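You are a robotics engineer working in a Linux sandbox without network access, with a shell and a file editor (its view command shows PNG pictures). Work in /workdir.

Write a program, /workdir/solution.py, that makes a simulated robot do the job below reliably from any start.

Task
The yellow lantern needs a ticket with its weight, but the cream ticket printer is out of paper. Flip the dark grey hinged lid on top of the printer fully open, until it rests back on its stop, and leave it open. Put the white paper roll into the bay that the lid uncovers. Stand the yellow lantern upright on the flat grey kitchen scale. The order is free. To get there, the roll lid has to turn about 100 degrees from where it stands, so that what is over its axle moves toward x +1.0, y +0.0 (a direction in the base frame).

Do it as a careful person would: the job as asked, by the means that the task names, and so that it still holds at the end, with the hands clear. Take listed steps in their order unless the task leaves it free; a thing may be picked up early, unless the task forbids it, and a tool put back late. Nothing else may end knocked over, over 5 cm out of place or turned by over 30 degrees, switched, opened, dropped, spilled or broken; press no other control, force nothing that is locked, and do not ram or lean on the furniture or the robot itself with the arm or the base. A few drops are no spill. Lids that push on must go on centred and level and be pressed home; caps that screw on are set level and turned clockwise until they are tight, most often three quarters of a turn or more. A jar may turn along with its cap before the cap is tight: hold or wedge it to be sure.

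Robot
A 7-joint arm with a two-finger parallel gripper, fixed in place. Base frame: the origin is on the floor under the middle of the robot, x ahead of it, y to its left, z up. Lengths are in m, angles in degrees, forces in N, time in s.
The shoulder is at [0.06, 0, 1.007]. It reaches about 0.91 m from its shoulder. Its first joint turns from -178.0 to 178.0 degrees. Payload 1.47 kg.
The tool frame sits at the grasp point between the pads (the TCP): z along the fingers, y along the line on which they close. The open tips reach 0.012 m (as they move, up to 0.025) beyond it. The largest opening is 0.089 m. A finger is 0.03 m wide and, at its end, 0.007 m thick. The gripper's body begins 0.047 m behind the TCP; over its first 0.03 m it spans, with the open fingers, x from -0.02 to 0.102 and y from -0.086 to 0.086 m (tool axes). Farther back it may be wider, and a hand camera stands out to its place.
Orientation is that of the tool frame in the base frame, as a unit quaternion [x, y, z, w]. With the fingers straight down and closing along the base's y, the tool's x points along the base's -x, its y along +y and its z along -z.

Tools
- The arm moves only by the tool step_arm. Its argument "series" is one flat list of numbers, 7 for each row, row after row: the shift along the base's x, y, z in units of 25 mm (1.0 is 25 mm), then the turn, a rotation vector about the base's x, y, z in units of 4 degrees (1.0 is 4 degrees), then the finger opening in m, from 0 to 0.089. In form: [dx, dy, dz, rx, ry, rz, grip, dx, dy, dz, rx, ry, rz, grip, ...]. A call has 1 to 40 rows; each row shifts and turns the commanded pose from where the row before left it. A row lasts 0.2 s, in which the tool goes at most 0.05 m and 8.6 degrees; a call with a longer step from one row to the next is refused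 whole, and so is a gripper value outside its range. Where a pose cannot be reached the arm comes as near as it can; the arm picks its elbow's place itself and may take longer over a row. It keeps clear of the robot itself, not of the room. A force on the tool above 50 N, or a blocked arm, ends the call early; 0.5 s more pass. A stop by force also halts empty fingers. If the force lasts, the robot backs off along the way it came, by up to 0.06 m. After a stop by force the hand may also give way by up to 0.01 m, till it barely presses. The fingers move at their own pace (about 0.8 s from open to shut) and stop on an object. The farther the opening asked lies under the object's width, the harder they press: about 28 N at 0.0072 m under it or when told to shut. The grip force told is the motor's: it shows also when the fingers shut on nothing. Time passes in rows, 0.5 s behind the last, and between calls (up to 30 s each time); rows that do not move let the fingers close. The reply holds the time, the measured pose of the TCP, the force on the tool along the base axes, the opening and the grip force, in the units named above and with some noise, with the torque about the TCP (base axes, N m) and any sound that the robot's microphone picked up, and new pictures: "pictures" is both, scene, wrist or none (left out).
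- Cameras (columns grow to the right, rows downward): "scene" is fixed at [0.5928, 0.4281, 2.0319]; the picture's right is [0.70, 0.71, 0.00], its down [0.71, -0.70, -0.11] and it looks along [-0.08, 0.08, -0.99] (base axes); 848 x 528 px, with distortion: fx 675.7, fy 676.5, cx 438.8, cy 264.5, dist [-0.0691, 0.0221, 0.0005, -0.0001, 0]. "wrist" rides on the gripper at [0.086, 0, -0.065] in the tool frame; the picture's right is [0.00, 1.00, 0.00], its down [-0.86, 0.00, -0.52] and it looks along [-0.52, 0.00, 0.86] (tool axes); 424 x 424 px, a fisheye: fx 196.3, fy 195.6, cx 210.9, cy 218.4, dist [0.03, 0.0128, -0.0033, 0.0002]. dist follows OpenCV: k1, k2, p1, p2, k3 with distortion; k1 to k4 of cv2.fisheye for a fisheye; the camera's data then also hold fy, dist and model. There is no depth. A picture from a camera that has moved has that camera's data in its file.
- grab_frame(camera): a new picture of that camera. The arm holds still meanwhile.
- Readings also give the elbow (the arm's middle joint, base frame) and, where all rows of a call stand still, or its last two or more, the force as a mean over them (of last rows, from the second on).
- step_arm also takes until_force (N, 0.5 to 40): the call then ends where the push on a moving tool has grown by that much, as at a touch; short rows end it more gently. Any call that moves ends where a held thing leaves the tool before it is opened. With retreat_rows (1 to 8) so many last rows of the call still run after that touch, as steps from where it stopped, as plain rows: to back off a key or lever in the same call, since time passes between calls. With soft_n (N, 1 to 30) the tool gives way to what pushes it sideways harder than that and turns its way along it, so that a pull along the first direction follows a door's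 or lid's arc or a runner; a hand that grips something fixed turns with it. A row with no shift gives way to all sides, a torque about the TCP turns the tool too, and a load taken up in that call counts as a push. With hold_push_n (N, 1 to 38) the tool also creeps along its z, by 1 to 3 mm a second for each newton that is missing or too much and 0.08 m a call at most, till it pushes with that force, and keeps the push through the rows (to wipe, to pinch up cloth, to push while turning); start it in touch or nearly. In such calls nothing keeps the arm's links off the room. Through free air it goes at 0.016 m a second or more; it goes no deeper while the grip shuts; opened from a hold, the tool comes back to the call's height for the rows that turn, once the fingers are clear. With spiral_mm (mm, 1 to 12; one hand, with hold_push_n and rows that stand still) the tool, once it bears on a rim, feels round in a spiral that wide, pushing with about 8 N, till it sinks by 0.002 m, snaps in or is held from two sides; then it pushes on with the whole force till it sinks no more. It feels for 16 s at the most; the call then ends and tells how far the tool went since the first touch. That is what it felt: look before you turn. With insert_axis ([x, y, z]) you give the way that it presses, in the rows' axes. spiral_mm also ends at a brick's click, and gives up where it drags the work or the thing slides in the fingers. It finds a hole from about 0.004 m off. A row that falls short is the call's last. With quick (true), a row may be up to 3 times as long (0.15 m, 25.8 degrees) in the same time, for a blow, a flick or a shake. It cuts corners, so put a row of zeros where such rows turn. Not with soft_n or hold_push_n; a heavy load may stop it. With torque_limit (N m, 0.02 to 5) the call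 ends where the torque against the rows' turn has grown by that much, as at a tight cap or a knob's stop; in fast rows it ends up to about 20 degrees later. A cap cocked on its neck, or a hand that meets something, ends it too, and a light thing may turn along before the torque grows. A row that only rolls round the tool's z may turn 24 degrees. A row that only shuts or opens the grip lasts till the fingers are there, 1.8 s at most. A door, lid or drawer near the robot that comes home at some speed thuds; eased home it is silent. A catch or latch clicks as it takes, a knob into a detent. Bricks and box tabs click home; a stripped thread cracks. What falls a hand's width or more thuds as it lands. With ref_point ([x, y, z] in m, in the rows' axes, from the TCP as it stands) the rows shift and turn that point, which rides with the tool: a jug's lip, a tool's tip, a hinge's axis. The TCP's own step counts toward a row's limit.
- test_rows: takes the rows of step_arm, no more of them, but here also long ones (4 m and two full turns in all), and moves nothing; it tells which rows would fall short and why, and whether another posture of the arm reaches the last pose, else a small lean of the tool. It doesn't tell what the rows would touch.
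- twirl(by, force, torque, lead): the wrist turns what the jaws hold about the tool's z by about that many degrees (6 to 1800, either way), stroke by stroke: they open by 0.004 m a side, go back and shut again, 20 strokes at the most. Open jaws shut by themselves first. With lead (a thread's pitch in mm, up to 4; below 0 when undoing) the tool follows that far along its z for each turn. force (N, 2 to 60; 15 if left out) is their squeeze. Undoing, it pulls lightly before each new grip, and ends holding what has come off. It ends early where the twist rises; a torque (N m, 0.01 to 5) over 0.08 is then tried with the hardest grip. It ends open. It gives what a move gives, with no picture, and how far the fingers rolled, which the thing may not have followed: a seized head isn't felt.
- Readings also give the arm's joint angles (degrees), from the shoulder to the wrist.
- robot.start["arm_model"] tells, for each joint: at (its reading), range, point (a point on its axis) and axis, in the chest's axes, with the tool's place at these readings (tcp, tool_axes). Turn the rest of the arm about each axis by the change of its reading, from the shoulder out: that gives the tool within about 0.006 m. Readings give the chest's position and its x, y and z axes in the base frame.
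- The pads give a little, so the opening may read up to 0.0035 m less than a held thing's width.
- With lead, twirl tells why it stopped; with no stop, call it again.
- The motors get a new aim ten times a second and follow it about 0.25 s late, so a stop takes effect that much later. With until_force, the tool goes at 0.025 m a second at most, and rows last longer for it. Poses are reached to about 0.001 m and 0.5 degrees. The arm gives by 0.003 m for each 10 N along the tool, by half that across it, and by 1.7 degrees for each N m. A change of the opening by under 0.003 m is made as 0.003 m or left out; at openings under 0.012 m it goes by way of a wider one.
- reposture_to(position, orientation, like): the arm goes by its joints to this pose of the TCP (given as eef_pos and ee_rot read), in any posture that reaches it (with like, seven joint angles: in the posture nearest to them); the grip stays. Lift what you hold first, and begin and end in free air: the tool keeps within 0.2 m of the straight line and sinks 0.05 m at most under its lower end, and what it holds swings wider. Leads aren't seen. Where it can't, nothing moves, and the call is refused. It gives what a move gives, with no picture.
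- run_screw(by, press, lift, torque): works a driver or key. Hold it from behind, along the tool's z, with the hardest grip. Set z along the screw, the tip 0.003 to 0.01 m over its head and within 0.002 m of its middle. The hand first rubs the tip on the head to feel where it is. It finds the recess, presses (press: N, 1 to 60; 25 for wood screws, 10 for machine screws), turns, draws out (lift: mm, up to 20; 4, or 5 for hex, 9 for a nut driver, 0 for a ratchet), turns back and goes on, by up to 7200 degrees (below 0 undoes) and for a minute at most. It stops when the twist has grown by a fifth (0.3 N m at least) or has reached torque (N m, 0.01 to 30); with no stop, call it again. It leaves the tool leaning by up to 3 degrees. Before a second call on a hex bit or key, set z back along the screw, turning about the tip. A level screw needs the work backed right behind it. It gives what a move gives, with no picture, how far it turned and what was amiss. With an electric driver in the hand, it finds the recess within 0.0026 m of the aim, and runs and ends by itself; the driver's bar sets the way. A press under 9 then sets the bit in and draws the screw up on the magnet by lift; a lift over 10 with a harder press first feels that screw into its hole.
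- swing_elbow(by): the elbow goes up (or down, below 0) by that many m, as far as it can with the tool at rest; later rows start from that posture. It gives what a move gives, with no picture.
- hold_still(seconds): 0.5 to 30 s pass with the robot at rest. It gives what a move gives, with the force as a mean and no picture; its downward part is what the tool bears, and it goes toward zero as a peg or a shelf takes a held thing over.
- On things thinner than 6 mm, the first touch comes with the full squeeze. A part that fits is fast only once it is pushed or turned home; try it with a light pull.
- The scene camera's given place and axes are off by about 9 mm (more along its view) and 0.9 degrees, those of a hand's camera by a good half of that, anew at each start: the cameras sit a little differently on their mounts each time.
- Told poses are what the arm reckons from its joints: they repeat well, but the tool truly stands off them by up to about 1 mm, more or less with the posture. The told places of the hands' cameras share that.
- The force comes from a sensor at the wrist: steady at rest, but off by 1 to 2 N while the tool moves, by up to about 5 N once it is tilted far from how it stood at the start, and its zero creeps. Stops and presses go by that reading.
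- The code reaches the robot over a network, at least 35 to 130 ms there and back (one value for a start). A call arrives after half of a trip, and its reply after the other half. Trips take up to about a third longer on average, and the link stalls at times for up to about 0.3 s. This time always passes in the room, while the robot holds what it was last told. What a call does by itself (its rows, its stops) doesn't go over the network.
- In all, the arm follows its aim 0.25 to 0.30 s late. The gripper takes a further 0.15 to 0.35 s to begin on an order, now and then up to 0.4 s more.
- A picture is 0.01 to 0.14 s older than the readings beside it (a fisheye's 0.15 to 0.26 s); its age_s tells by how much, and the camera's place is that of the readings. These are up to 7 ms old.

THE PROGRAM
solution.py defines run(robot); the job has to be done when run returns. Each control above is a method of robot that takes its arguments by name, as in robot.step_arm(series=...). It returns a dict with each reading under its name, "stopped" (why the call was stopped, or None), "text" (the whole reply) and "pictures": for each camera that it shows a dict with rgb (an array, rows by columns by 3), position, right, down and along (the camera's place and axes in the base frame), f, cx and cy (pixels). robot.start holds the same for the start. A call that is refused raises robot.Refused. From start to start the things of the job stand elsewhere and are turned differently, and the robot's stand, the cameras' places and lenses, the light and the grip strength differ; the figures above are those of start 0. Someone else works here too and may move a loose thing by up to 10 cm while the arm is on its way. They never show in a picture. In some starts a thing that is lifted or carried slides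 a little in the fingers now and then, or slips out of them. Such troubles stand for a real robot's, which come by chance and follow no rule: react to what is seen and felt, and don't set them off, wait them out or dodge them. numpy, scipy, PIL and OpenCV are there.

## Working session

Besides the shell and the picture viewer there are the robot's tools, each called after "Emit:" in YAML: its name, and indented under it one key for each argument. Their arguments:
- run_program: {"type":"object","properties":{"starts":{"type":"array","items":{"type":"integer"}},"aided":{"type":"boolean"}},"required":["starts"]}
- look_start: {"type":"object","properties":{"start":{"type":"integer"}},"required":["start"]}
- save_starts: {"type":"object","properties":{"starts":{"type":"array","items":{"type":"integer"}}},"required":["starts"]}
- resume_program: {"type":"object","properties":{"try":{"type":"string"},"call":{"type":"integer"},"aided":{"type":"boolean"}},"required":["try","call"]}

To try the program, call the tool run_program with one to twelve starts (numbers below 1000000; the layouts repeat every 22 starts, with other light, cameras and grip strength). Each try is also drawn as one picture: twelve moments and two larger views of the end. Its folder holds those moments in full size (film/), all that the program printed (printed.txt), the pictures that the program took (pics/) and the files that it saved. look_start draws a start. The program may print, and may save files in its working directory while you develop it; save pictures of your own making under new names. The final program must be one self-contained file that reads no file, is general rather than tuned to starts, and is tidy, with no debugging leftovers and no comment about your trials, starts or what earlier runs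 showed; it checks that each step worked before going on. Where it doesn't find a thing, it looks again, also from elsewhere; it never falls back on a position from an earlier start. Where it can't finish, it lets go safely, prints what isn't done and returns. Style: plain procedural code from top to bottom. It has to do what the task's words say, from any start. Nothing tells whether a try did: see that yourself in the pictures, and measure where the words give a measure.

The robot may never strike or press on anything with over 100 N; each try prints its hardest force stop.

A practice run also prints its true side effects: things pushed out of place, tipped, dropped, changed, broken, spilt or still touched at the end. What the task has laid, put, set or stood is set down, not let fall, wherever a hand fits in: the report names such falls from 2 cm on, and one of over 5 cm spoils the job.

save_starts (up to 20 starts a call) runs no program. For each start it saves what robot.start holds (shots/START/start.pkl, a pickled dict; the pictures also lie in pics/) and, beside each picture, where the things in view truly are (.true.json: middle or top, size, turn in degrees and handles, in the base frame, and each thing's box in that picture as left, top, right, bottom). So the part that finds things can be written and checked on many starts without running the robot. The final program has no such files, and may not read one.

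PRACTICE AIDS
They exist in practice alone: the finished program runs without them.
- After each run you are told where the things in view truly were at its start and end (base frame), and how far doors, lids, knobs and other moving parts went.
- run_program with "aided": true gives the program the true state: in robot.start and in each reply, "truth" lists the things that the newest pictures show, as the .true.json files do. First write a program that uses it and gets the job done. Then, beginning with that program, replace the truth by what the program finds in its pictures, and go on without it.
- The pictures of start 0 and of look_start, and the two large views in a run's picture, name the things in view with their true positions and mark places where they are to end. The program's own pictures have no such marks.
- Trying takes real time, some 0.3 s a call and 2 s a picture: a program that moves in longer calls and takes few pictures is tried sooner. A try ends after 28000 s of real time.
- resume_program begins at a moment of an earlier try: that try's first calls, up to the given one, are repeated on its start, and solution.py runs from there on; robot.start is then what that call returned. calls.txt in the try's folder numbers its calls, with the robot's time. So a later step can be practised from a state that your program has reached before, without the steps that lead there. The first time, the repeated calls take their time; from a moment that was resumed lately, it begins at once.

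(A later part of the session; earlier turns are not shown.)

Emit:
run_program:
  starts: [7,8,4,10,17,18,19,20,21]
  aided: true

```text
start 7: the program ran to its end; ended at 161 s after 84 calls; force stops 0; side effects: none; picture: runs/015_start7/film.png
truly, at the start (base frame, m): roll lid middle [0.793, -0.169, 0.99], turned to -0.0 degrees (shut 0.0, open 100.0); ticket paper roll middle [0.521, -0.087, 0.93], turned 29.0 degrees; yellow tealight lantern middle [0.473, 0.098, 0.967], turned -105.0 degrees; kitchen scale pan top [0.84, 0.178, 0.918], turned -135.0 degrees
truly, at the end (base frame, m): roll lid middle [0.852, -0.228, 1.056], turned to 100.0 degrees (shut 0.0, open 100.0); ticket paper roll middle [0.795, -0.17, 0.942], turned -10.0 degrees; yellow tealight lantern middle [0.841, 0.18, 0.985], turned -77.0 degrees; kitchen scale pan top [0.84, 0.178, 0.918], turned -135.0 degrees; clear key middle [0.704, -0.103, 0.992], slid to -0.0 (shut 0.0, open 0.003); print key middle [0.736, -0.072, 0.992], slid to -0.0 (shut 0.0, open 0.003); printer power switch middle [0.817, 0.01, 0.991], slid to 0.0 (shut 0.0, open 0.012); kitchen scale tare button middle [0.728, 0.213, 0.919], slid to -0.0 (shut 0.0, open 0.002); price ticket printer middle [0.787, -0.08, 1.017], turned -135.0 degrees; olive cockroach spray can middle [0.682, -0.265, 1.017], turned -135.0 degrees; kitchen scale middle [0.827, 0.191, 0.909], turned -135.0 degrees
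truly, parts that move: roll lid turns from 0 (shut) to 100 (open) degrees: -0 at the start, -0 to 100 on the way, 100 at the end; clear key slides from 0 (shut) to 3 (open) mm: -0 at the start, -0 to -0 on the way, -0 at the end; print key slides from 0 (shut) to 3 (open) mm: -0 at the start, -0 to -0 on the way, -0 at the end; printer power switch slides from 0 (shut) to 12 (open) mm: 0 at the start, 0 to 0 on the way, 0 at the end; kitchen scale tare button slides from 0 (shut) to 2 (open) mm: -0 at the start, -0 to -0 on the way, -0 at the end; test box door turns from 0 (shut) to 115 (open) degrees: 0 at the start, 0 to 0 on the way, 0 at the end
Done: the lantern upright on the scale
Done: the lid fully open
Done: the roll in the bay

start 8: the program ran to its end; ended at 230 s after 120 calls; force stops 0; side effects: none; picture: runs/015_start8/film.png
truly, at the start (base frame, m): roll lid middle [0.793, -0.169, 0.99], turned to -0.0 degrees (shut 0.0, open 100.0); ticket paper roll middle [0.518, 0.149, 0.93], turned 86.0 degrees; yellow tealight lantern middle [0.593, 0.023, 0.967], turned 63.0 degrees; kitchen scale pan top [0.84, 0.178, 0.918], turned -135.0 degrees; olive cockroach spray can middle [0.315, -0.382, 1.215], turned -153.0 degrees; olive cockroach spray can middle [0.324, -0.458, 1.215], turned -133.0 degrees; solar wall light box middle [0.394, -0.377, 1.523], turned -135.0 degrees; solar wall light box middle [0.255, -0.388, 1.523], turned -135.0 degrees
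truly, at the end (base frame, m): roll lid middle [0.852, -0.227, 1.056], turned to 100.0 degrees (shut 0.0, open 100.0); ticket paper roll middle [0.793, -0.169, 0.942], turned 28.0 degrees; yellow tealight lantern middle [0.84, 0.178, 0.985], turned 103.0 degrees; kitchen scale pan top [0.84, 0.178, 0.918], turned -135.0 degrees; clear key middle [0.704, -0.102, 0.992], slid to -0.0 (shut 0.0, open 0.003); print key middle [0.736, -0.07, 0.992], slid to -0.0 (shut 0.0, open 0.003); printer power switch middle [0.818, 0.011, 0.991], slid to 0.0 (shut 0.0, open 0.012); kitchen scale tare button middle [0.728, 0.213, 0.919], slid to -0.0 (shut 0.0, open 0.002); price ticket printer middle [0.787, -0.079, 1.017], turned -135.0 degrees; olive cockroach spray can middle [0.682, -0.265, 1.017], turned -135.0 degrees; kitchen scale middle [0.827, 0.191, 0.909], turned -135.0 degrees
truly, parts that move: roll lid turns from 0 (shut) to 100 (open) degrees: -0 at the start, -0 to 100 on the way, 100 at the end; clear key slides from 0 (shut) to 3 (open) mm: -0 at the start, -0 to -0 on the way, -0 at the end; print key slides from 0 (shut) to 3 (open) mm: -0 at the start, -0 to -0 on the way, -0 at the end; printer power switch slides from 0 (shut) to 12 (open) mm: 0 at the start, 0 to 0 on the way, 0 at the end; kitchen scale tare button slides from 0 (shut) to 2 (open) mm: -0 at the start, -0 to -0 on the way, -0 at the end; test box door turns from 0 (shut) to 115 (open) degrees: 0 at the start, 0 to 0 on the way, 0 at the end
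Done: the lantern upright on the scale
Done: the lid fully open
Done: the roll in the bay

start 4: the program ran to its end; ended at 264 s after 148 calls; force stops 0; side effects: none; picture: runs/015_start4/film.png
truly, at the start (base frame, m): roll lid middle [0.793, -0.169, 0.99], turned to -0.0 degrees (shut 0.0, open 100.0); ticket paper roll middle [0.543, -0.14, 0.93], turned -134.0 degrees; yellow tealight lantern middle [0.652, 0.276, 0.967], turned -31.0 degrees; kitchen scale pan top [0.84, 0.178, 0.918], turned -135.0 degrees; olive cockroach spray can middle [0.315, -0.382, 1.215], turned -153.0 degrees; olive cockroach spray can middle [0.324, -0.458, 1.215], turned -133.0 degrees; solar wall light box middle [0.394, -0.377, 1.523], turned -135.0 degrees; olive cockroach spray can middle [0.47, -0.478, 1.215], turned -151.0 degrees; solar wall light box middle [0.434, -0.413, 1.523], turned -134.0 degrees; olive cockroach spray can middle [0.333, -0.526, 1.215], turned -148.0 degrees; olive cockroach spray can middle [0.43, -0.519, 1.215], turned -124.0 degrees; olive cockroach spray can middle [0.281, -0.542, 1.215], turned -148.0 degrees
truly, at the end (base frame, m): roll lid middle [0.852, -0.228, 1.056], turned to 100.0 degrees (shut 0.0, open 100.0); ticket paper roll middle [0.798, -0.169, 0.942], turned 147.0 degrees; yellow tealight lantern middle [0.841, 0.179, 0.985], turned -77.0 degrees; kitchen scale pan top [0.84, 0.178, 0.918], turned -135.0 degrees; clear key middle [0.704, -0.104, 0.992], slid to -0.0 (shut 0.0, open 0.003); print key middle [0.736, -0.072, 0.992], slid to -0.0 (shut 0.0, open 0.003); printer power switch middle [0.817, 0.01, 0.991], slid to 0.0 (shut 0.0, open 0.012); kitchen scale tare button middle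 [0.728, 0.213, 0.919], slid to -0.0 (shut 0.0, open 0.002); price ticket printer middle [0.787, -0.08, 1.017], turned -135.0 degrees; olive cockroach spray can middle [0.682, -0.265, 1.017], turned -135.0 degrees; kitchen scale middle [0.827, 0.191, 0.909], turned -135.0 degrees
truly, parts that move: roll lid turns from 0 (shut) to 100 (open) degrees: -0 at the start, -0 to 100 on the way, 100 at the end; clear key slides from 0 (shut) to 3 (open) mm: -0 at the start, -0 to -0 on the way, -0 at the end; print key slides from 0 (shut) to 3 (open) mm: -0 at the start, -0 to -0 on the way, -0 at the end; printer power switch slides from 0 (shut) to 12 (open) mm: 0 at the start, 0 to 0 on the way, 0 at the end; kitchen scale tare button slides from 0 (shut) to 2 (open) mm: -0 at the start, -0 to -0 on the way, -0 at the end; test box door turns from 0 (shut) to 115 (open) degrees: 0 at the start, 0 to 0 on the way, 0 at the end
Done: the lantern upright on the scale
Done: the lid fully open
Done: the roll in the bay

start 10: the program ran to its end; ended at 204 s after 100 calls; force stops 0; side effects: none; picture: runs/015_start10/film.png
truly, at the start (base frame, m): roll lid middle [0.758, -0.134, 0.99], turned to -0.0 degrees (shut 0.0, open 100.0); ticket paper roll middle [0.433, 0.213, 0.93], turned -130.0 degrees; yellow tealight lantern middle [0.421, 0.05, 0.967], turned -157.0 degrees; kitchen scale pan top [0.805, 0.214, 0.918], turned -135.0 degrees
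truly, at the end (base frame, m): roll lid middle [0.818, -0.192, 1.056], turned to 100.0 degrees (shut 0.0, open 100.0); ticket paper roll middle [0.762, -0.134, 0.942], turned -176.0 degrees; yellow tealight lantern middle [0.804, 0.215, 0.985], turned -74.0 degrees; kitchen scale pan top [0.805, 0.214, 0.918], turned -135.0 degrees; clear key middle [0.67, -0.068, 0.992], slid to -0.0 (shut 0.0, open 0.003); print key middle [0.702, -0.036, 0.992], slid to -0.0 (shut 0.0, open 0.003); printer power switch middle [0.783, 0.046, 0.991], slid to 0.0 (shut 0.0, open 0.012); kitchen scale tare button middle [0.692, 0.248, 0.919], slid to -0.0 (shut 0.0, open 0.002); price ticket printer middle [0.753, -0.044, 1.017], turned -135.0 degrees; olive cockroach spray can middle [0.647, -0.23, 1.017], turned -135.0 degrees; kitchen scale middle [0.792, 0.226, 0.909], turned -135.0 degrees
truly, parts that move: roll lid turns from 0 (shut) to 100 (open) degrees: -0 at the start, -0 to 100 on the way, 100 at the end; clear key slides from 0 (shut) to 3 (open) mm: -0 at the start, -0 to -0 on the way, -0 at the end; print key slides from 0 (shut) to 3 (open) mm: -0 at the start, -0 to -0 on the way, -0 at the end; printer power switch slides from 0 (shut) to 12 (open) mm: 0 at the start, 0 to 0 on the way, 0 at the end; kitchen scale tare button slides from 0 (shut) to 2 (open) mm: -0 at the start, -0 to -0 on the way, -0 at the end; test box door turns from 0 (shut) to 115 (open) degrees: 0 at the start, 0 to 0 on the way, 0 at the end
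Done: the lantern upright on the scale
Done: the lid fully open
Done: the roll in the bay

start 17: the program ran to its end; ended at 227 s after 122 calls; force stops 0; side effects: none; picture: runs/015_start17/film.png
truly, at the start (base frame, m): roll lid middle [0.793, -0.169, 0.99], turned to -0.0 degrees (shut 0.0, open 100.0); ticket paper roll middle [0.336, 0.101, 0.93], turned 5.0 degrees; yellow tealight lantern middle [0.6, 0.122, 0.967], turned 55.0 degrees; kitchen scale pan top [0.84, 0.178, 0.918], turned -135.0 degrees; olive cockroach spray can middle [0.315, -0.382, 1.215], turned -153.0 degrees; olive cockroach spray can middle [0.324, -0.458, 1.215], turned -133.0 degrees; olive cockroach spray can middle [0.47, -0.478, 1.215], turned -151.0 degrees; olive cockroach spray can middle [0.43, -0.519, 1.215], turned -124.0 degrees; olive cockroach spray can middle [0.333, -0.526, 1.215], turned -148.0 degrees; olive cockroach spray can middle [0.512, -0.519, 1.215], turned 178.0 degrees; bulk hose coupler pack middle [0.294, -0.367, 0.915], turned -125.0 degrees; olive cockroach spray can middle [0.682, -0.265, 1.017], turned -135.0 degrees; olive cockroach spray can middle [0.281, -0.542, 1.215], turned -148.0 degrees; olive cockroach spray can middle [0.39, -0.559, 1.215], turned -137.0 degrees; clear key middle [0.703, -0.101, 0.992], slid to -0.0 (shut 0.0, open 0.003); olive cockroach spray can middle [0.471, -0.56, 1.215], turned -164.0 degrees
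truly, at the end (base frame, m): roll lid middle [0.851, -0.229, 1.056], turned to 100.0 degrees (shut 0.0, open 100.0); ticket paper roll middle [0.799, -0.169, 0.942], turned -53.0 degrees; yellow tealight lantern middle [0.839, 0.179, 0.985], turned 13.0 degrees; kitchen scale pan top [0.84, 0.178, 0.918], turned -135.0 degrees; clear key middle [0.703, -0.105, 0.992], slid to -0.0 (shut 0.0, open 0.003); print key middle [0.735, -0.073, 0.992], slid to -0.0 (shut 0.0, open 0.003); printer power switch middle [0.816, 0.009, 0.991], slid to 0.0 (shut 0.0, open 0.012); kitchen scale tare button middle [0.728, 0.213, 0.919], slid to -0.0 (shut 0.0, open 0.002); price ticket printer middle [0.786, -0.082, 1.017], turned -135.0 degrees; olive cockroach spray can middle [0.682, -0.265, 1.017], turned -135.0 degrees; kitchen scale middle [0.827, 0.191, 0.909], turned -135.0 degrees
truly, parts that move: roll lid turns from 0 (shut) to 100 (open) degrees: -0 at the start, -0 to 100 on the way, 100 at the end; clear key slides from 0 (shut) to 3 (open) mm: -0 at the start, -0 to -0 on the way, -0 at the end; print key slides from 0 (shut) to 3 (open) mm: -0 at the start, -0 to -0 on the way, -0 at the end; printer power switch slides from 0 (shut) to 12 (open) mm: 0 at the start, 0 to 0 on the way, 0 at the end; kitchen scale tare button slides from 0 (shut) to 2 (open) mm: -0 at the start, -0 to -0 on the way, -0 at the end; test box door turns from 0 (shut) to 115 (open) degrees: 0 at the start, 0 to 0 on the way, 0 at the end
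Done: the lantern upright on the scale
Done: the lid fully open
Done: the roll in the bay

start 18: the program ran to its end; ended at 167 s after 84 calls; force stops 0; side effects: none; picture: runs/015_start18/film.png
truly, at the start (base frame, m): roll lid middle [0.793, -0.169, 0.99], turned to -0.0 degrees (shut 0.0, open 100.0); ticket paper roll middle [0.484, 0.074, 0.93], turned -121.0 degrees; yellow tealight lantern middle [0.478, 0.228, 0.967], turned 73.0 degrees; kitchen scale pan top [0.84, 0.178, 0.918], turned -135.0 degrees; olive cockroach spray can middle [0.315, -0.382, 1.215], turned -153.0 degrees; clear key middle [0.703, -0.101, 0.992], slid to -0.0 (shut 0.0, open 0.003)
truly, at the end (base frame, m): roll lid middle [0.853, -0.227, 1.056], turned to 100.0 degrees (shut 0.0, open 100.0); ticket paper roll middle [0.798, -0.17, 0.942], turned -177.0 degrees; yellow tealight lantern middle [0.839, 0.179, 0.985], turned 13.0 degrees; kitchen scale pan top [0.84, 0.178, 0.918], turned -135.0 degrees; clear key middle [0.705, -0.103, 0.992], slid to -0.0 (shut 0.0, open 0.003); print key middle [0.736, -0.071, 0.992], slid to -0.0 (shut 0.0, open 0.003); printer power switch middle [0.818, 0.01, 0.991], slid to 0.0 (shut 0.0, open 0.012); kitchen scale tare button middle [0.728, 0.213, 0.919], slid to -0.0 (shut 0.0, open 0.002); price ticket printer middle [0.788, -0.08, 1.017], turned -135.0 degrees; olive cockroach spray can middle [0.682, -0.265, 1.017], turned -135.0 degrees; kitchen scale middle [0.827, 0.191, 0.909], turned -135.0 degrees
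truly, parts that move: roll lid turns from 0 (shut) to 100 (open) degrees: -0 at the start, -0 to 100 on the way, 100 at the end; clear key slides from 0 (shut) to 3 (open) mm: -0 at the start, -0 to -0 on the way, -0 at the end; print key slides from 0 (shut) to 3 (open) mm: -0 at the start, -0 to -0 on the way, -0 at the end; printer power switch slides from 0 (shut) to 12 (open) mm: 0 at the start, 0 to 0 on the way, 0 at the end; kitchen scale tare button slides from 0 (shut) to 2 (open) mm: -0 at the start, -0 to -0 on the way, -0 at the end; test box door turns from 0 (shut) to 115 (open) degrees: 0 at the start, 0 to 0 on the way, 0 at the end
Done: the lantern upright on the scale
Done: the lid fully open
Done: the roll in the bay

start 19: the program ran to its end; ended at 165 s after 84 calls; force stops 0; side effects: none; picture: runs/015_start19/film.png
truly, at the start (base frame, m): roll lid middle [0.723, -0.098, 0.99], turned to -0.0 degrees (shut 0.0, open 100.0); ticket paper roll middle [0.404, 0.03, 0.93], turned 59.0 degrees; yellow tealight lantern middle [0.521, 0.397, 0.967], turned 160.0 degrees; kitchen scale pan top [0.769, 0.249, 0.918], turned -135.0 degrees; clear key middle [0.632, -0.031, 0.992], slid to -0.0 (shut 0.0, open 0.003); olive cockroach spray can middle [0.244, -0.312, 1.215], turned -153.0 degrees; print key middle [0.664, 0.001, 0.992], slid to -0.0 (shut 0.0, open 0.003); olive cockroach spray can middle [0.612, -0.194, 1.017], turned -135.0 degrees; olive cockroach spray can middle [0.4, -0.408, 1.215], turned -151.0 degrees; solar wall light box middle [0.323, -0.306, 1.523], turned -135.0 degrees; printer power switch middle [0.745, 0.082, 0.991], slid to 0.0 (shut 0.0, open 0.012); olive cockroach spray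 can middle [0.441, -0.449, 1.215], turned 178.0 degrees; solar wall light box middle [0.363, -0.342, 1.523], turned -134.0 degrees; price ticket printer middle [0.715, -0.008, 1.017], turned -135.0 degrees
truly, at the end (base frame, m): roll lid middle [0.783, -0.158, 1.056], turned to 100.0 degrees (shut 0.0, open 100.0); ticket paper roll middle [0.731, -0.1, 0.942], turned 58.0 degrees; yellow tealight lantern middle [0.77, 0.247, 0.985], turned 109.0 degrees; kitchen scale pan top [0.769, 0.249, 0.918], turned -135.0 degrees; clear key middle [0.634, -0.034, 0.992], slid to -0.0 (shut 0.0, open 0.003); print key middle [0.666, -0.002, 0.992], slid to -0.0 (shut 0.0, open 0.003); printer power switch middle [0.746, 0.08, 0.991], slid to 0.0 (shut 0.0, open 0.012); kitchen scale tare button middle [0.657, 0.284, 0.919], slid to -0.0 (shut 0.0, open 0.002); price ticket printer middle [0.717, -0.011, 1.017], turned -135.0 degrees; olive cockroach spray can middle [0.612, -0.194, 1.017], turned -135.0 degrees; kitchen scale middle [0.757, 0.262, 0.909], turned -135.0 degrees
truly, parts that move: roll lid turns from 0 (shut) to 100 (open) degrees: -0 at the start, -0 to 100 on the way, 100 at the end; clear key slides from 0 (shut) to 3 (open) mm: -0 at the start, -0 to -0 on the way, -0 at the end; print key slides from 0 (shut) to 3 (open) mm: -0 at the start, -0 to -0 on the way, -0 at the end; printer power switch slides from 0 (shut) to 12 (open) mm: 0 at the start, 0 to 0 on the way, 0 at the end; kitchen scale tare button slides from 0 (shut) to 2 (open) mm: -0 at the start, -0 to -0 on the way, -0 at the end; test box door turns from 0 (shut) to 115 (open) degrees: 0 at the start, 0 to 0 on the way, 0 at the end
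Done: the lantern upright on the scale
Done: the lid fully open
Done: the roll in the bay

start 20: the program ran to its end; ended at 172 s after 86 calls; force stops 0; side effects: none; picture: runs/015_start20/film.png
truly, at the start (base frame, m): roll lid middle [0.793, -0.169, 0.99], turned to -0.0 degrees (shut 0.0, open 100.0); ticket paper roll middle [0.492, -0.088, 0.93], turned -36.0 degrees; yellow tealight lantern middle [0.455, 0.035, 0.967], turned -10.0 degrees; kitchen scale pan top [0.84, 0.178, 0.918], turned -135.0 degrees; olive cockroach spray can middle [0.315, -0.382, 1.215], turned -153.0 degrees; solar wall light box middle [0.255, -0.388, 1.523], turned -135.0 degrees; olive cockroach spray can middle [0.324, -0.458, 1.215], turned -133.0 degrees; solar wall light box middle [0.394, -0.377, 1.523], turned -135.0 degrees; solar wall light box middle [0.294, -0.426, 1.523], turned -136.0 degrees; solar wall light box middle [0.33, -0.466, 1.523], turned -134.0 degrees; solar wall light box middle [0.434, -0.413, 1.523], turned -134.0 degrees; olive cockroach spray can middle [0.333, -0.526, 1.215], turned -148.0 degrees; olive cockroach spray can middle [0.281, -0.542, 1.215], turned -148.0 degrees; olive cockroach spray can middle [0.47, -0.478, 1.215], turned -151.0 degrees; olive cockroach spray can middle [0.196, -0.555, 1.215], turned -101.0 degrees; olive cockroach spray can middle [0.43, -0.519, 1.215], turned -124.0 degrees
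truly, at the end (base frame, m): roll lid middle [0.855, -0.228, 1.056], turned to 100.0 degrees (shut 0.0, open 100.0); ticket paper roll middle [0.8, -0.171, 0.942], turned -68.0 degrees; printer roll bay top [0.803, -0.172, 0.912], turned -134.0 degrees; yellow tealight lantern middle [0.84, 0.18, 0.985], turned 13.0 degrees; kitchen scale pan top [0.84, 0.178, 0.918], turned -135.0 degrees; clear key middle [0.705, -0.105, 0.992], slid to -0.0 (shut 0.0, open 0.003); print key middle [0.737, -0.073, 0.992], slid to -0.0 (shut 0.0, open 0.003); printer power switch middle [0.817, 0.009, 0.991], slid to 0.0 (shut 0.0, open 0.012); kitchen scale tare button middle [0.728, 0.213, 0.919], slid to -0.0 (shut 0.0, open 0.002); price ticket printer middle [0.788, -0.081, 1.017], turned -134.0 degrees; olive cockroach spray can middle [0.682, -0.265, 1.017], turned -135.0 degrees; kitchen scale middle [0.827, 0.191, 0.909], turned -135.0 degrees
truly, parts that move: roll lid turns from 0 (shut) to 100 (open) degrees: -0 at the start, -0 to 100 on the way, 100 at the end; clear key slides from 0 (shut) to 3 (open) mm: -0 at the start, -0 to -0 on the way, -0 at the end; print key slides from 0 (shut) to 3 (open) mm: -0 at the start, -0 to -0 on the way, -0 at the end; printer power switch slides from 0 (shut) to 12 (open) mm: 0 at the start, 0 to 0 on the way, 0 at the end; kitchen scale tare button slides from 0 (shut) to 2 (open) mm: -0 at the start, -0 to -0 on the way, -0 at the end; test box door turns from 0 (shut) to 115 (open) degrees: 0 at the start, 0 to 0 on the way, 0 at the end
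Done: the lantern upright on the scale
Done: the lid fully open
Done: the roll in the bay

start 21: the program ran to its end; ended at 171 s after 84 calls; force stops 0; side effects: none; picture: runs/015_start21/film.png
truly, at the start (base frame, m): roll lid middle [0.793, -0.169, 0.99], turned to -0.0 degrees (shut 0.0, open 100.0); ticket paper roll middle [0.343, 0.083, 0.93], turned -104.0 degrees; yellow tealight lantern middle [0.527, -0.019, 0.967], turned 47.0 degrees; kitchen scale pan top [0.84, 0.178, 0.918], turned -135.0 degrees
truly, at the end (base frame, m): roll lid middle [0.853, -0.229, 1.056], turned to 100.0 degrees (shut 0.0, open 100.0); ticket paper roll middle [0.801, -0.172, 0.942], turned -104.0 degrees; yellow tealight lantern middle [0.841, 0.18, 0.985], turned 103.0 degrees; kitchen scale pan top [0.84, 0.178, 0.918], turned -135.0 degrees; clear key middle [0.704, -0.106, 0.992], slid to -0.0 (shut 0.0, open 0.003); print key middle [0.736, -0.074, 0.992], slid to -0.0 (shut 0.0, open 0.003); printer power switch middle [0.817, 0.008, 0.991], slid to 0.0 (shut 0.0, open 0.012); kitchen scale tare button middle [0.728, 0.213, 0.919], slid to -0.0 (shut 0.0, open 0.002); price ticket printer middle [0.787, -0.082, 1.017], turned -135.0 degrees; olive cockroach spray can middle [0.682, -0.265, 1.017], turned -135.0 degrees; kitchen scale middle [0.827, 0.191, 0.909], turned -135.0 degrees
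truly, parts that move: roll lid turns from 0 (shut) to 100 (open) degrees: -0 at the start, -0 to 100 on the way, 100 at the end; clear key slides from 0 (shut) to 3 (open) mm: -0 at the start, -0 to -0 on the way, -0 at the end; print key slides from 0 (shut) to 3 (open) mm: -0 at the start, -0 to -0 on the way, -0 at the end; printer power switch slides from 0 (shut) to 12 (open) mm: 0 at the start, 0 to 0 on the way, 0 at the end; kitchen scale tare button slides from 0 (shut) to 2 (open) mm: -0 at the start, -0 to -0 on the way, -0 at the end; test box door turns from 0 (shut) to 115 (open) degrees: 0 at the start, 0 to 0 on the way, 0 at the end
Done: the lantern upright on the scale
Done: the lid fully open
Done: the roll in the bay
```

```bash
cd /workdir && python3 dev/sm.py 015 && cat dev/sm.py | head -50 && grep -E "pushed|STOP|SHORT|hold|set down" runs/015_start4/dbg.txt
```

```text
015_start4 stage 1 0.0723 | set down 0.0009 | deck -0.0035 | pushed True 99.7607 | hold 0.0023 0.6857 | STOP 134.9 row 7: the held thing left the tool; the commande [1.9, 0.2, 0.4] 0.0521 0.0 [-0.2955 -0.0002 0.1791] | STOP 160.8 row 3: the held thing left the tool; the commande [2.6, 0.1, 0.1] 0.0521 0.1 [-0.3181 0.0127 0.0963] | STOP 191.6 row 3: the held thing left the tool; the commande [2.4, 0.0, -0.1] 0.0521 0.0 [-0.3132 0.0121 0.0952] | set down 0.0062 HELD y-19/0 y-19/0 t-26/0 t-25/0 t-27/0 t-26/0 t-31/2
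015_start7 set down 0.0002 | deck -0.0044 | pushed True 100.2285 | hold 0.0026 0.7179 | still 0.4051 | set down 0.0002 HELD y-18/0 y-18/0 t-26/0 t-26/0 t-26/0
015_start8 set down 0.0009 | deck -0.004 | pushed True 99.8113 | STOP 122.2 row 3: the held thing left the tool; the commande [0.0, 0.3, 0.5] 0.0517 0.0 [-0.4853 0.0283 0.0962] | set down -0.0002 HELD y-19/0 y-19/0 t-26/0 t-26/0 t-26/0
015_start10 set down 0.0001 | deck -0.0037 | pushed True 99.7015 | still 0.468 | set down -0.0001 HELD y-19/0 y-18/0 t-26/0 t-26/0 t-26/0
015_start17 set down 0.0014 | deck -0.0036 | pushed True 99.5583 | hold 0.0012 0.6552 | STOP 124.9 row 16: the held thing left the tool; the command [1.3, 0.1, 0.9] 0.0519 0.1 [-0.4392 -0.0369 0.096 ] | STOP 153.3 row 3: the held thing left the tool; the commande [1.4, 0.1, 0.8] 0.0519 0.0 [-0.4716 -0.0475 0.0954] | set down 0.0 HELD y-20/0 y-19/0 t-26/0 t-26/0 t-26/0 t-27/0
015_start18 set down -0.0002 | deck -0.0033 | pushed True 99.6112 | set down -0.0002 HELD y-18/0 y-18/0 t-26/0 t-26/0 t-26/1
015_start19 set down 0.006 | deck -0.0036 | pushed True 99.8223 | set down 0.0084 HELD y-19/2 y-21/4 t-30/1 t-29/1 t-33/2
015_start20 SHORT [-0.0172 -0.0575 -0.0021] t: 5.8 | set down 0.0008 | deck -0.0042 | pushed True 100.6315 | hold 0.0009 0.6286 | set down 0.0006 HELD y-19/0 y-19/0 t-27/0 t-27/0 t-26/0
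015_start21 set down -0.0001 | deck -0.0038 | pushed True 101.0347 | hold 0.0001 0.6753 | set down -0.0003 HELD y-18/0 y-18/0 t-25/0 t-26/0 t-26/0
import sys,re,glob,pickle,numpy as np
np.set_printoptions(precision=3,suppress=True,linewidth=200)
for d in sorted(sum([glob.glob('/workdir/runs/'+a+'*') for a in sys.argv[1:]],[]),key=lambda d:(d.split('/')[-1][:3],int(d.split('start')[1]))):
    L=open(d+'/dbg.txt').read().splitlines();out=[]
    for l in L:
        w=l.split()
        if not w: continue
        if w[0] in('set','deck','studied') : out.append(' '.join(w[:3] if w[0]!='studied' else w))
        elif w[0]=='pushed': out.append(' '.join(w[:3]))
        elif w[0]=='STOP' and 'changed b' not in l: out.append('STOP '+' '.join(w[1:]).replace('stopped in ',''))
        elif w[0]=='SHORT' and 't:' in l: out.append(l.strip()[:40])
        elif w[0]=='stage' and float(w[2])>0.005: out.append(l.strip())
        elif w[0]=='hold' and (float(w[1])>0.008 or float(w[2])<0.8): out.append(l.strip())
        elif w[0]=='still' and float(w[-1])<0.5: out.append('still '+w[-1])
        elif w[0]=='out': out.append('oor')
    held=[]
    for c in pickle.load(open(d+'/log.pkl','rb')):
        if c['tag'] in('put_in_bay','put_on_scale','bring_to_printer'):
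            for t in c['truth']:
                if t['name'][:6]==('ticket' if c['tag']!='put_on_scale' else 'yellow'): held.append(f"{t['name'][0]}{1000*(t['centre'][2]-c['p'][2]):.0f}/{t['tilt']}")
    print(d.split('/')[-1],' | '.join(out),'HELD',*held)
   STOP 49.8 stopped in row 14: the force on the tool changed by as much  [3.3, 0.4, 1.1] 0.0737 27.6 [-0.2841  0.2734  0.1039]
   SHORT [-0.0005 -0.0001  0.009 ] 
   STOP 51.1 stopped in row 4: the force on the tool changed by as much a [3.2, 0.5, 1.1] 0.0737 28.2 [-0.2842  0.2734  0.1038]
   SHORT [0.     0.0001 0.0089] 
   set down 0.0009
   STOP 74.4 stopped in row 10: the force on the tool changed by as much  [1.3, 0.1, 1.8] 0.0597 0.5 [-0.133  -0.0001  0.1111]
   SHORT [ 0.     -0.0008  0.0085] 
   STOP 75.6 stopped in row 3: the force on the tool changed by as much a [1.3, 0.1, 1.7] 0.0597 0.6 [-0.133  -0.0001  0.1111]
   SHORT [0.     0.     0.0085] 
   STOP 99.6 stopped in row 11: the force on the tool changed by as much  [3.2, 0.7, 1.1] 0.0 22.4 [-0.0111 -0.006   0.1913]
   SHORT [-0.0087  0.0092  0.0033] 
   pushed True 99.7607 [3.2 0.7 1.1]
   hold 0.0023 0.6857
   hold 0.0026 1.0
   STOP 134.9 stopped in row 7: the held thing left the tool; the commande [1.9, 0.2, 0.4] 0.0521 0.0 [-0.2955 -0.0002  0.1791]
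   SHORT [-0.1653  0.1613 -0.0009] 
   STOP 160.8 stopped in row 3: the held thing left the tool; the commande [2.6, 0.1, 0.1] 0.0521 0.1 [-0.3181  0.0127  0.0963]
   SHORT [-0.0008 -0.0002  0.0003] 
   STOP 191.6 stopped in row 3: the held thing left the tool; the commande [2.4, 0.0, -0.1] 0.0521 0.0 [-0.3132  0.0121  0.0952]
   SHORT [ 0.0003 -0.0001 -0.0008] 
   hold 0.0023 1.0
   hold 0.0023 1.0
   STOP 238.9 stopped in row 12: the force on the tool changed by as much  [1.6, 0.6, 0.6] 0.0627 27.1 [-0.0642  0.0022  0.0742]
   SHORT [0.0003 0.0002 0.0162] 
   STOP 240.1 stopped in row 3: the force on the tool changed by as much a [1.8, 0.5, 1.3] 0.0627 28.2 [-0.0642  0.0021  0.0742]
   SHORT [-0.0001  0.      0.0162] 
   set down 0.0062
```

View /workdir/runs/015_start4/film.png

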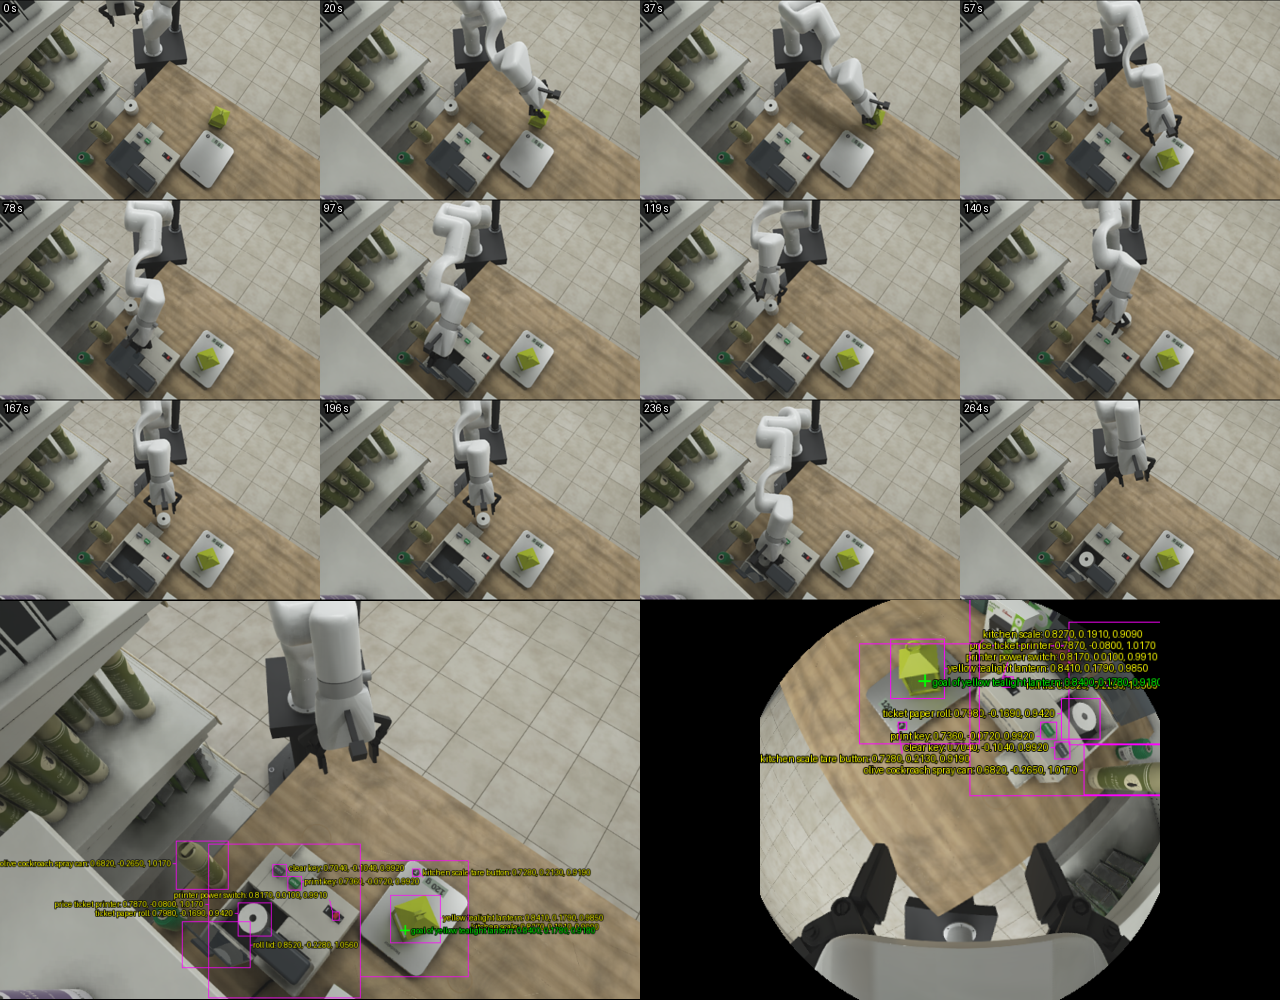

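```bash
cd /workdir && grep -nE "^[0-9]+ " runs/015_start21/dbg.txt | cut -c1-110 && cat dev/mont.py dev/t.py dev/ed.py && ls runs/015_start21/pics | head -50
```

```text
3:1 survey t 11.9 [-0.4    0.001  0.3  ] 52 25 [10, -12, -2, 100, -1, 67, 1] 0.0888 0.2 [('ticket', [0.343, 0.
5:2 survey t 14.1 [-0.4    0.001  0.3  ] 52 25 [10, -12, -2, 101, -1, 66, 0] 0.0888 0.0 [('ticket', [0.343, 0.
9:3 pick_up t 19.7 [-0.368 -0.084  0.19 ] 4 43 [-15, -26, 20, 135, -32, 42, 65] 0.0888 0.0 [('ticket', [0.343,
12:4 pick_up t 22.9 [-0.37  -0.082  0.154] 2 43 [-17, -24, 23, 138, -36, 40, 72] 0.0888 0.0 [('ticket', [0.343
15:5 pick_up t 26.1 [-0.37  -0.082  0.12 ] 2 43 [-19, -22, 26, 141, -40, 35, 78] 0.0888 0.1 [('ticket', [0.343
18:6 pick_up t 29.3 [-0.371 -0.081  0.085] 2 43 [-22, -19, 28, 144, -46, 32, 85] 0.0888 0.0 [('ticket', [0.343
22:7 put_on_scale t 37.2 [-0.372  0.135  0.124] 57 43 [-11, 7, 24, 120, -9, 10, 7] 0.0736 27.4 [('ticket', [0.
24:8 put_on_scale t 40.8 [-0.283  0.274  0.124] 57 43 [1, 40, 17, 72, -19, 27, 10] 0.0736 28.0 [('ticket', [0.
31:9 survey t 56.1 [-0.401 -0.001  0.3  ] 52 25 [-12, -13, 17, 100, 5, 67, -4] 0.0888 0.0 [('ticket', [0.343, 
35:10 face_printer t 60.6 [-0.21 -0.    0.2 ] 5 45 [-18, 8, 20, 101, -45, 44, 66] 0.0884 0.0 [('ticket', [0.34
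38:11 raise_lid t 63.2 [-0.134 -0.001  0.156] 0 35 [-21, 26, 22, 80, -41, 55, 60] 0.0596 0.1 [('ticket', [0.34
45:12 face_printer t 81.2 [-0.212  0.     0.2  ] 5 45 [-18, 8, 20, 102, -46, 44, 68] 0.0884 0.0 [('ticket', [0
52:13 face_printer t 97.9 [-0.211 -0.001  0.2  ] 4 45 [-22, 8, 24, 102, -47, 44, 68] 0.0888 0.0 [('ticket', [0
55:14 face_printer t 100.5 [-0.208 -0.003  0.2  ] 5 45 [-22, 8, 24, 102, -47, 43, 67] 0.0888 0.1 [('ticket', [
57:15 survey t 104.9 [-0.401 -0.     0.3  ] 52 25 [-15, -13, 19, 101, 6, 67, -4] 0.0888 0.2 [('ticket', [0.343
59:16 pick_up t 110.7 [-0.566 -0.141  0.16 ] 0 35 [-1, -56, 30, 148, -7, 67, 66] 0.0888 0.1 [('ticket', [0.343
62:17 pick_up t 113.9 [-0.567 -0.139  0.126] 1 35 [0, -56, 32, 153, -6, 63, 69] 0.0888 0.2 [('ticket', [0.343,
65:18 pick_up t 117.0 [-0.567 -0.14   0.09 ] 1 35 [0, -55, 34, 158, -6, 58, 72] 0.0888 0.0 [('ticket', [0.343,
68:19 pick_up t 120.2 [-0.567 -0.139  0.055] 1 35 [0, -53, 37, 163, -5, 52, 75] 0.0888 0.1 [('ticket', [0.343,
71:20 bring_to_printer t 124.0 [-0.567 -0.139  0.095] 1 35 [0, -55, 34, 158, -6, 58, 71] 0.0636 28.0 [('ticket
74:21 bring_to_printer t 130.5 [-0.323 -0.003  0.096] 15 35 [-30, -2, 34, 125, -35, 32, 61] 0.0636 28.1 [('tic
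77:22 put_in_bay t 136.7 [-0.062  0.002  0.18 ] 1 35 [-20, 42, 25, 53, -42, 63, 50] 0.0636 27.2 [('ticket', [0
84:23 face_printer t 156.2 [-0.207 -0.001  0.199] 6 45 [-21, 8, 22, 101, -46, 43, 66] 0.0888 0.1 [('ticket', [
86:24 survey t 160.6 [-0.401  0.001  0.299] 52 25 [-18, -13, 21, 100, 7, 67, -4] 0.0888 0.0 [('ticket', [0.801
91:25 face_printer t 165.3 [-0.208 -0.001  0.199] 5 45 [-23, 8, 25, 101, -47, 44, 67] 0.0888 0.0 [('ticket', [
94:26 face_printer t 167.8 [-0.208 -0.001  0.199] 5 45 [-23, 8, 25, 101, -47, 44, 67] 0.0888 0.1 [('ticket', [
import pickle,sys,cv2,numpy as np
log=pickle.load(open(sys.argv[1]+'/log.pkl','rb'))
name=sys.argv[2]; idx=[int(x) for x in sys.argv[3].split(',')] if len(sys.argv)>3 and sys.argv[3]!='all' else None
sc=float(sys.argv[4]) if len(sys.argv)>4 else 1; cols=int(sys.argv[5]) if len(sys.argv)>5 else 4
ims=[]
for i,c in enumerate(log):
    if c['name']!=name or (idx and i not in idx): continue
    im=cv2.resize(np.ascontiguousarray(c['rgb'][:,:,::-1]),None,fx=sc,fy=sc,interpolation=cv2.INTER_CUBIC)
    im=(255*(im/255.)**0.75).astype(np.uint8)
    cv2.putText(im,f"{i} {c.get('tag','')}"[:30],(5,18),0,0.55,(0,255,255),1);ims.append(im)
while len(ims)%cols: ims.append(ims[0]*0)
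cv2.imwrite('/workdir/dev/m.png',np.vstack([np.hstack(ims[i:i+cols]) for i in range(0,len(ims),cols)]))
import sys;sys.path.insert(0,'/workdir/dev')
import common as C,numpy as np,cv2,pickle,time,glob
np.set_printoptions(precision=4,suppress=True,linewidth=200)
for _f in ('p0_head','p1_see','p2_move','p3_job'): exec(open(f'/workdir/dev/{_f}.py').read())
def note(*a): print('  ',*[round(float(x),3) if isinstance(x,(float,np.floating)) else x for x in a],end=';')
def truth_frame(t):
    l=C.get(t,'roll lid');yaw=np.degrees(np.arctan2(l['axis'][1],l['axis'][0]))-90
    f=np.r_[l['pivot'][:2],0.9,yaw];f[:3]=to_base(f,[0,0.0025,0]);return f
def draw(view,rgb,parts,sc=3,im=None,col=(0,0,255)):
    if im is None: im=(255*(cv2.resize(np.ascontiguousarray(rgb[:,:,::-1]),None,fx=sc,fy=sc,interpolation=cv2.INTER_CUBIC)/255.)**0.7).astype(np.uint8)
    for p in parts:
        pl,_=outline(view,p,3.0)
        for u,v in (project(view,pl@p)+0.5)*sc-0.5: cv2.circle(im,(int(u*16),int(v*16)),16,col,-1,cv2.LINE_AA,4)
    return im
def tile(ims,cols,f='/workdir/dev/a.png'):
    ims=list(ims)
    while len(ims)%cols: ims.append(ims[0]*0)
    cv2.imwrite(f,np.vstack([np.hstack(ims[i:i+cols]) for i in range(0,len(ims),cols)]))
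def jv(c): return c['job'],wrist_view(c['job'],c)
def load(r):
    global note
    L=pickle.load(open(f'/workdir/runs/{r}/log.pkl','rb'))
    if len(L[-1]['job']['offset'])==4:
        n=note;note=lambda *a:None;o=camera_offset(L[0]['job'],L[0]['pictures']);note=n
        for c in L[1:]: c['job']['offset']=o
    return L
def runs(*pre): return [d.split('/')[-1] for p in pre for d in sorted(glob.glob('/workdir/runs/'+p+'*'))]
def sub(f,a,b):
    s=open('/workdir/dev/'+f).read();assert s.count(a)==1,(f,a,s.count(a));open('/workdir/dev/'+f,'w').write(s.replace(a,b))
def setdef(f,name,text):
    import re
    s=open('/workdir/dev/'+f).read();m=re.search(r'^def '+name+r'\(.*?(?=\n\n\n|\n*\Z)',s,re.S|re.M);assert m,name
    open('/workdir/dev/'+f,'w').write(s[:m.start()]+text.strip('\n')+s[m.end():])
000_scene.json
000_scene.png
000_wrist.json
000_wrist.png
002_wrist.json
002_wrist.png
005_wrist.json
005_wrist.png
007_wrist.json
007_wrist.png
009_wrist.json
009_wrist.png
014_wrist.json
014_wrist.png
017_wrist.json
017_wrist.png
020_wrist.json
020_wrist.png
022_wrist.json
022_wrist.png
027_wrist.json
027_wrist.png
029_wrist.json
029_wrist.png
037_wrist.json
037_wrist.png
040_wrist.json
040_wrist.png
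042_wrist.json
042_wrist.png
055_wrist.json
055_wrist.png
064_wrist.json
064_wrist.png
066_wrist.json
066_wrist.png
069_wrist.json
069_wrist.png
074_wrist.json
074_wrist.png
076_wrist.json
076_wrist.png
079_wrist.json
079_wrist.png
081_wrist.json
081_wrist.png
085_wrist.json
085_wrist.png
088_wrist.json
088_wrist.png
```

```bash
cd /workdir && python3 dev/mont.py runs/015_start21 wrist 14,21,22,23 1.5 2
```

```text
(no output)
```

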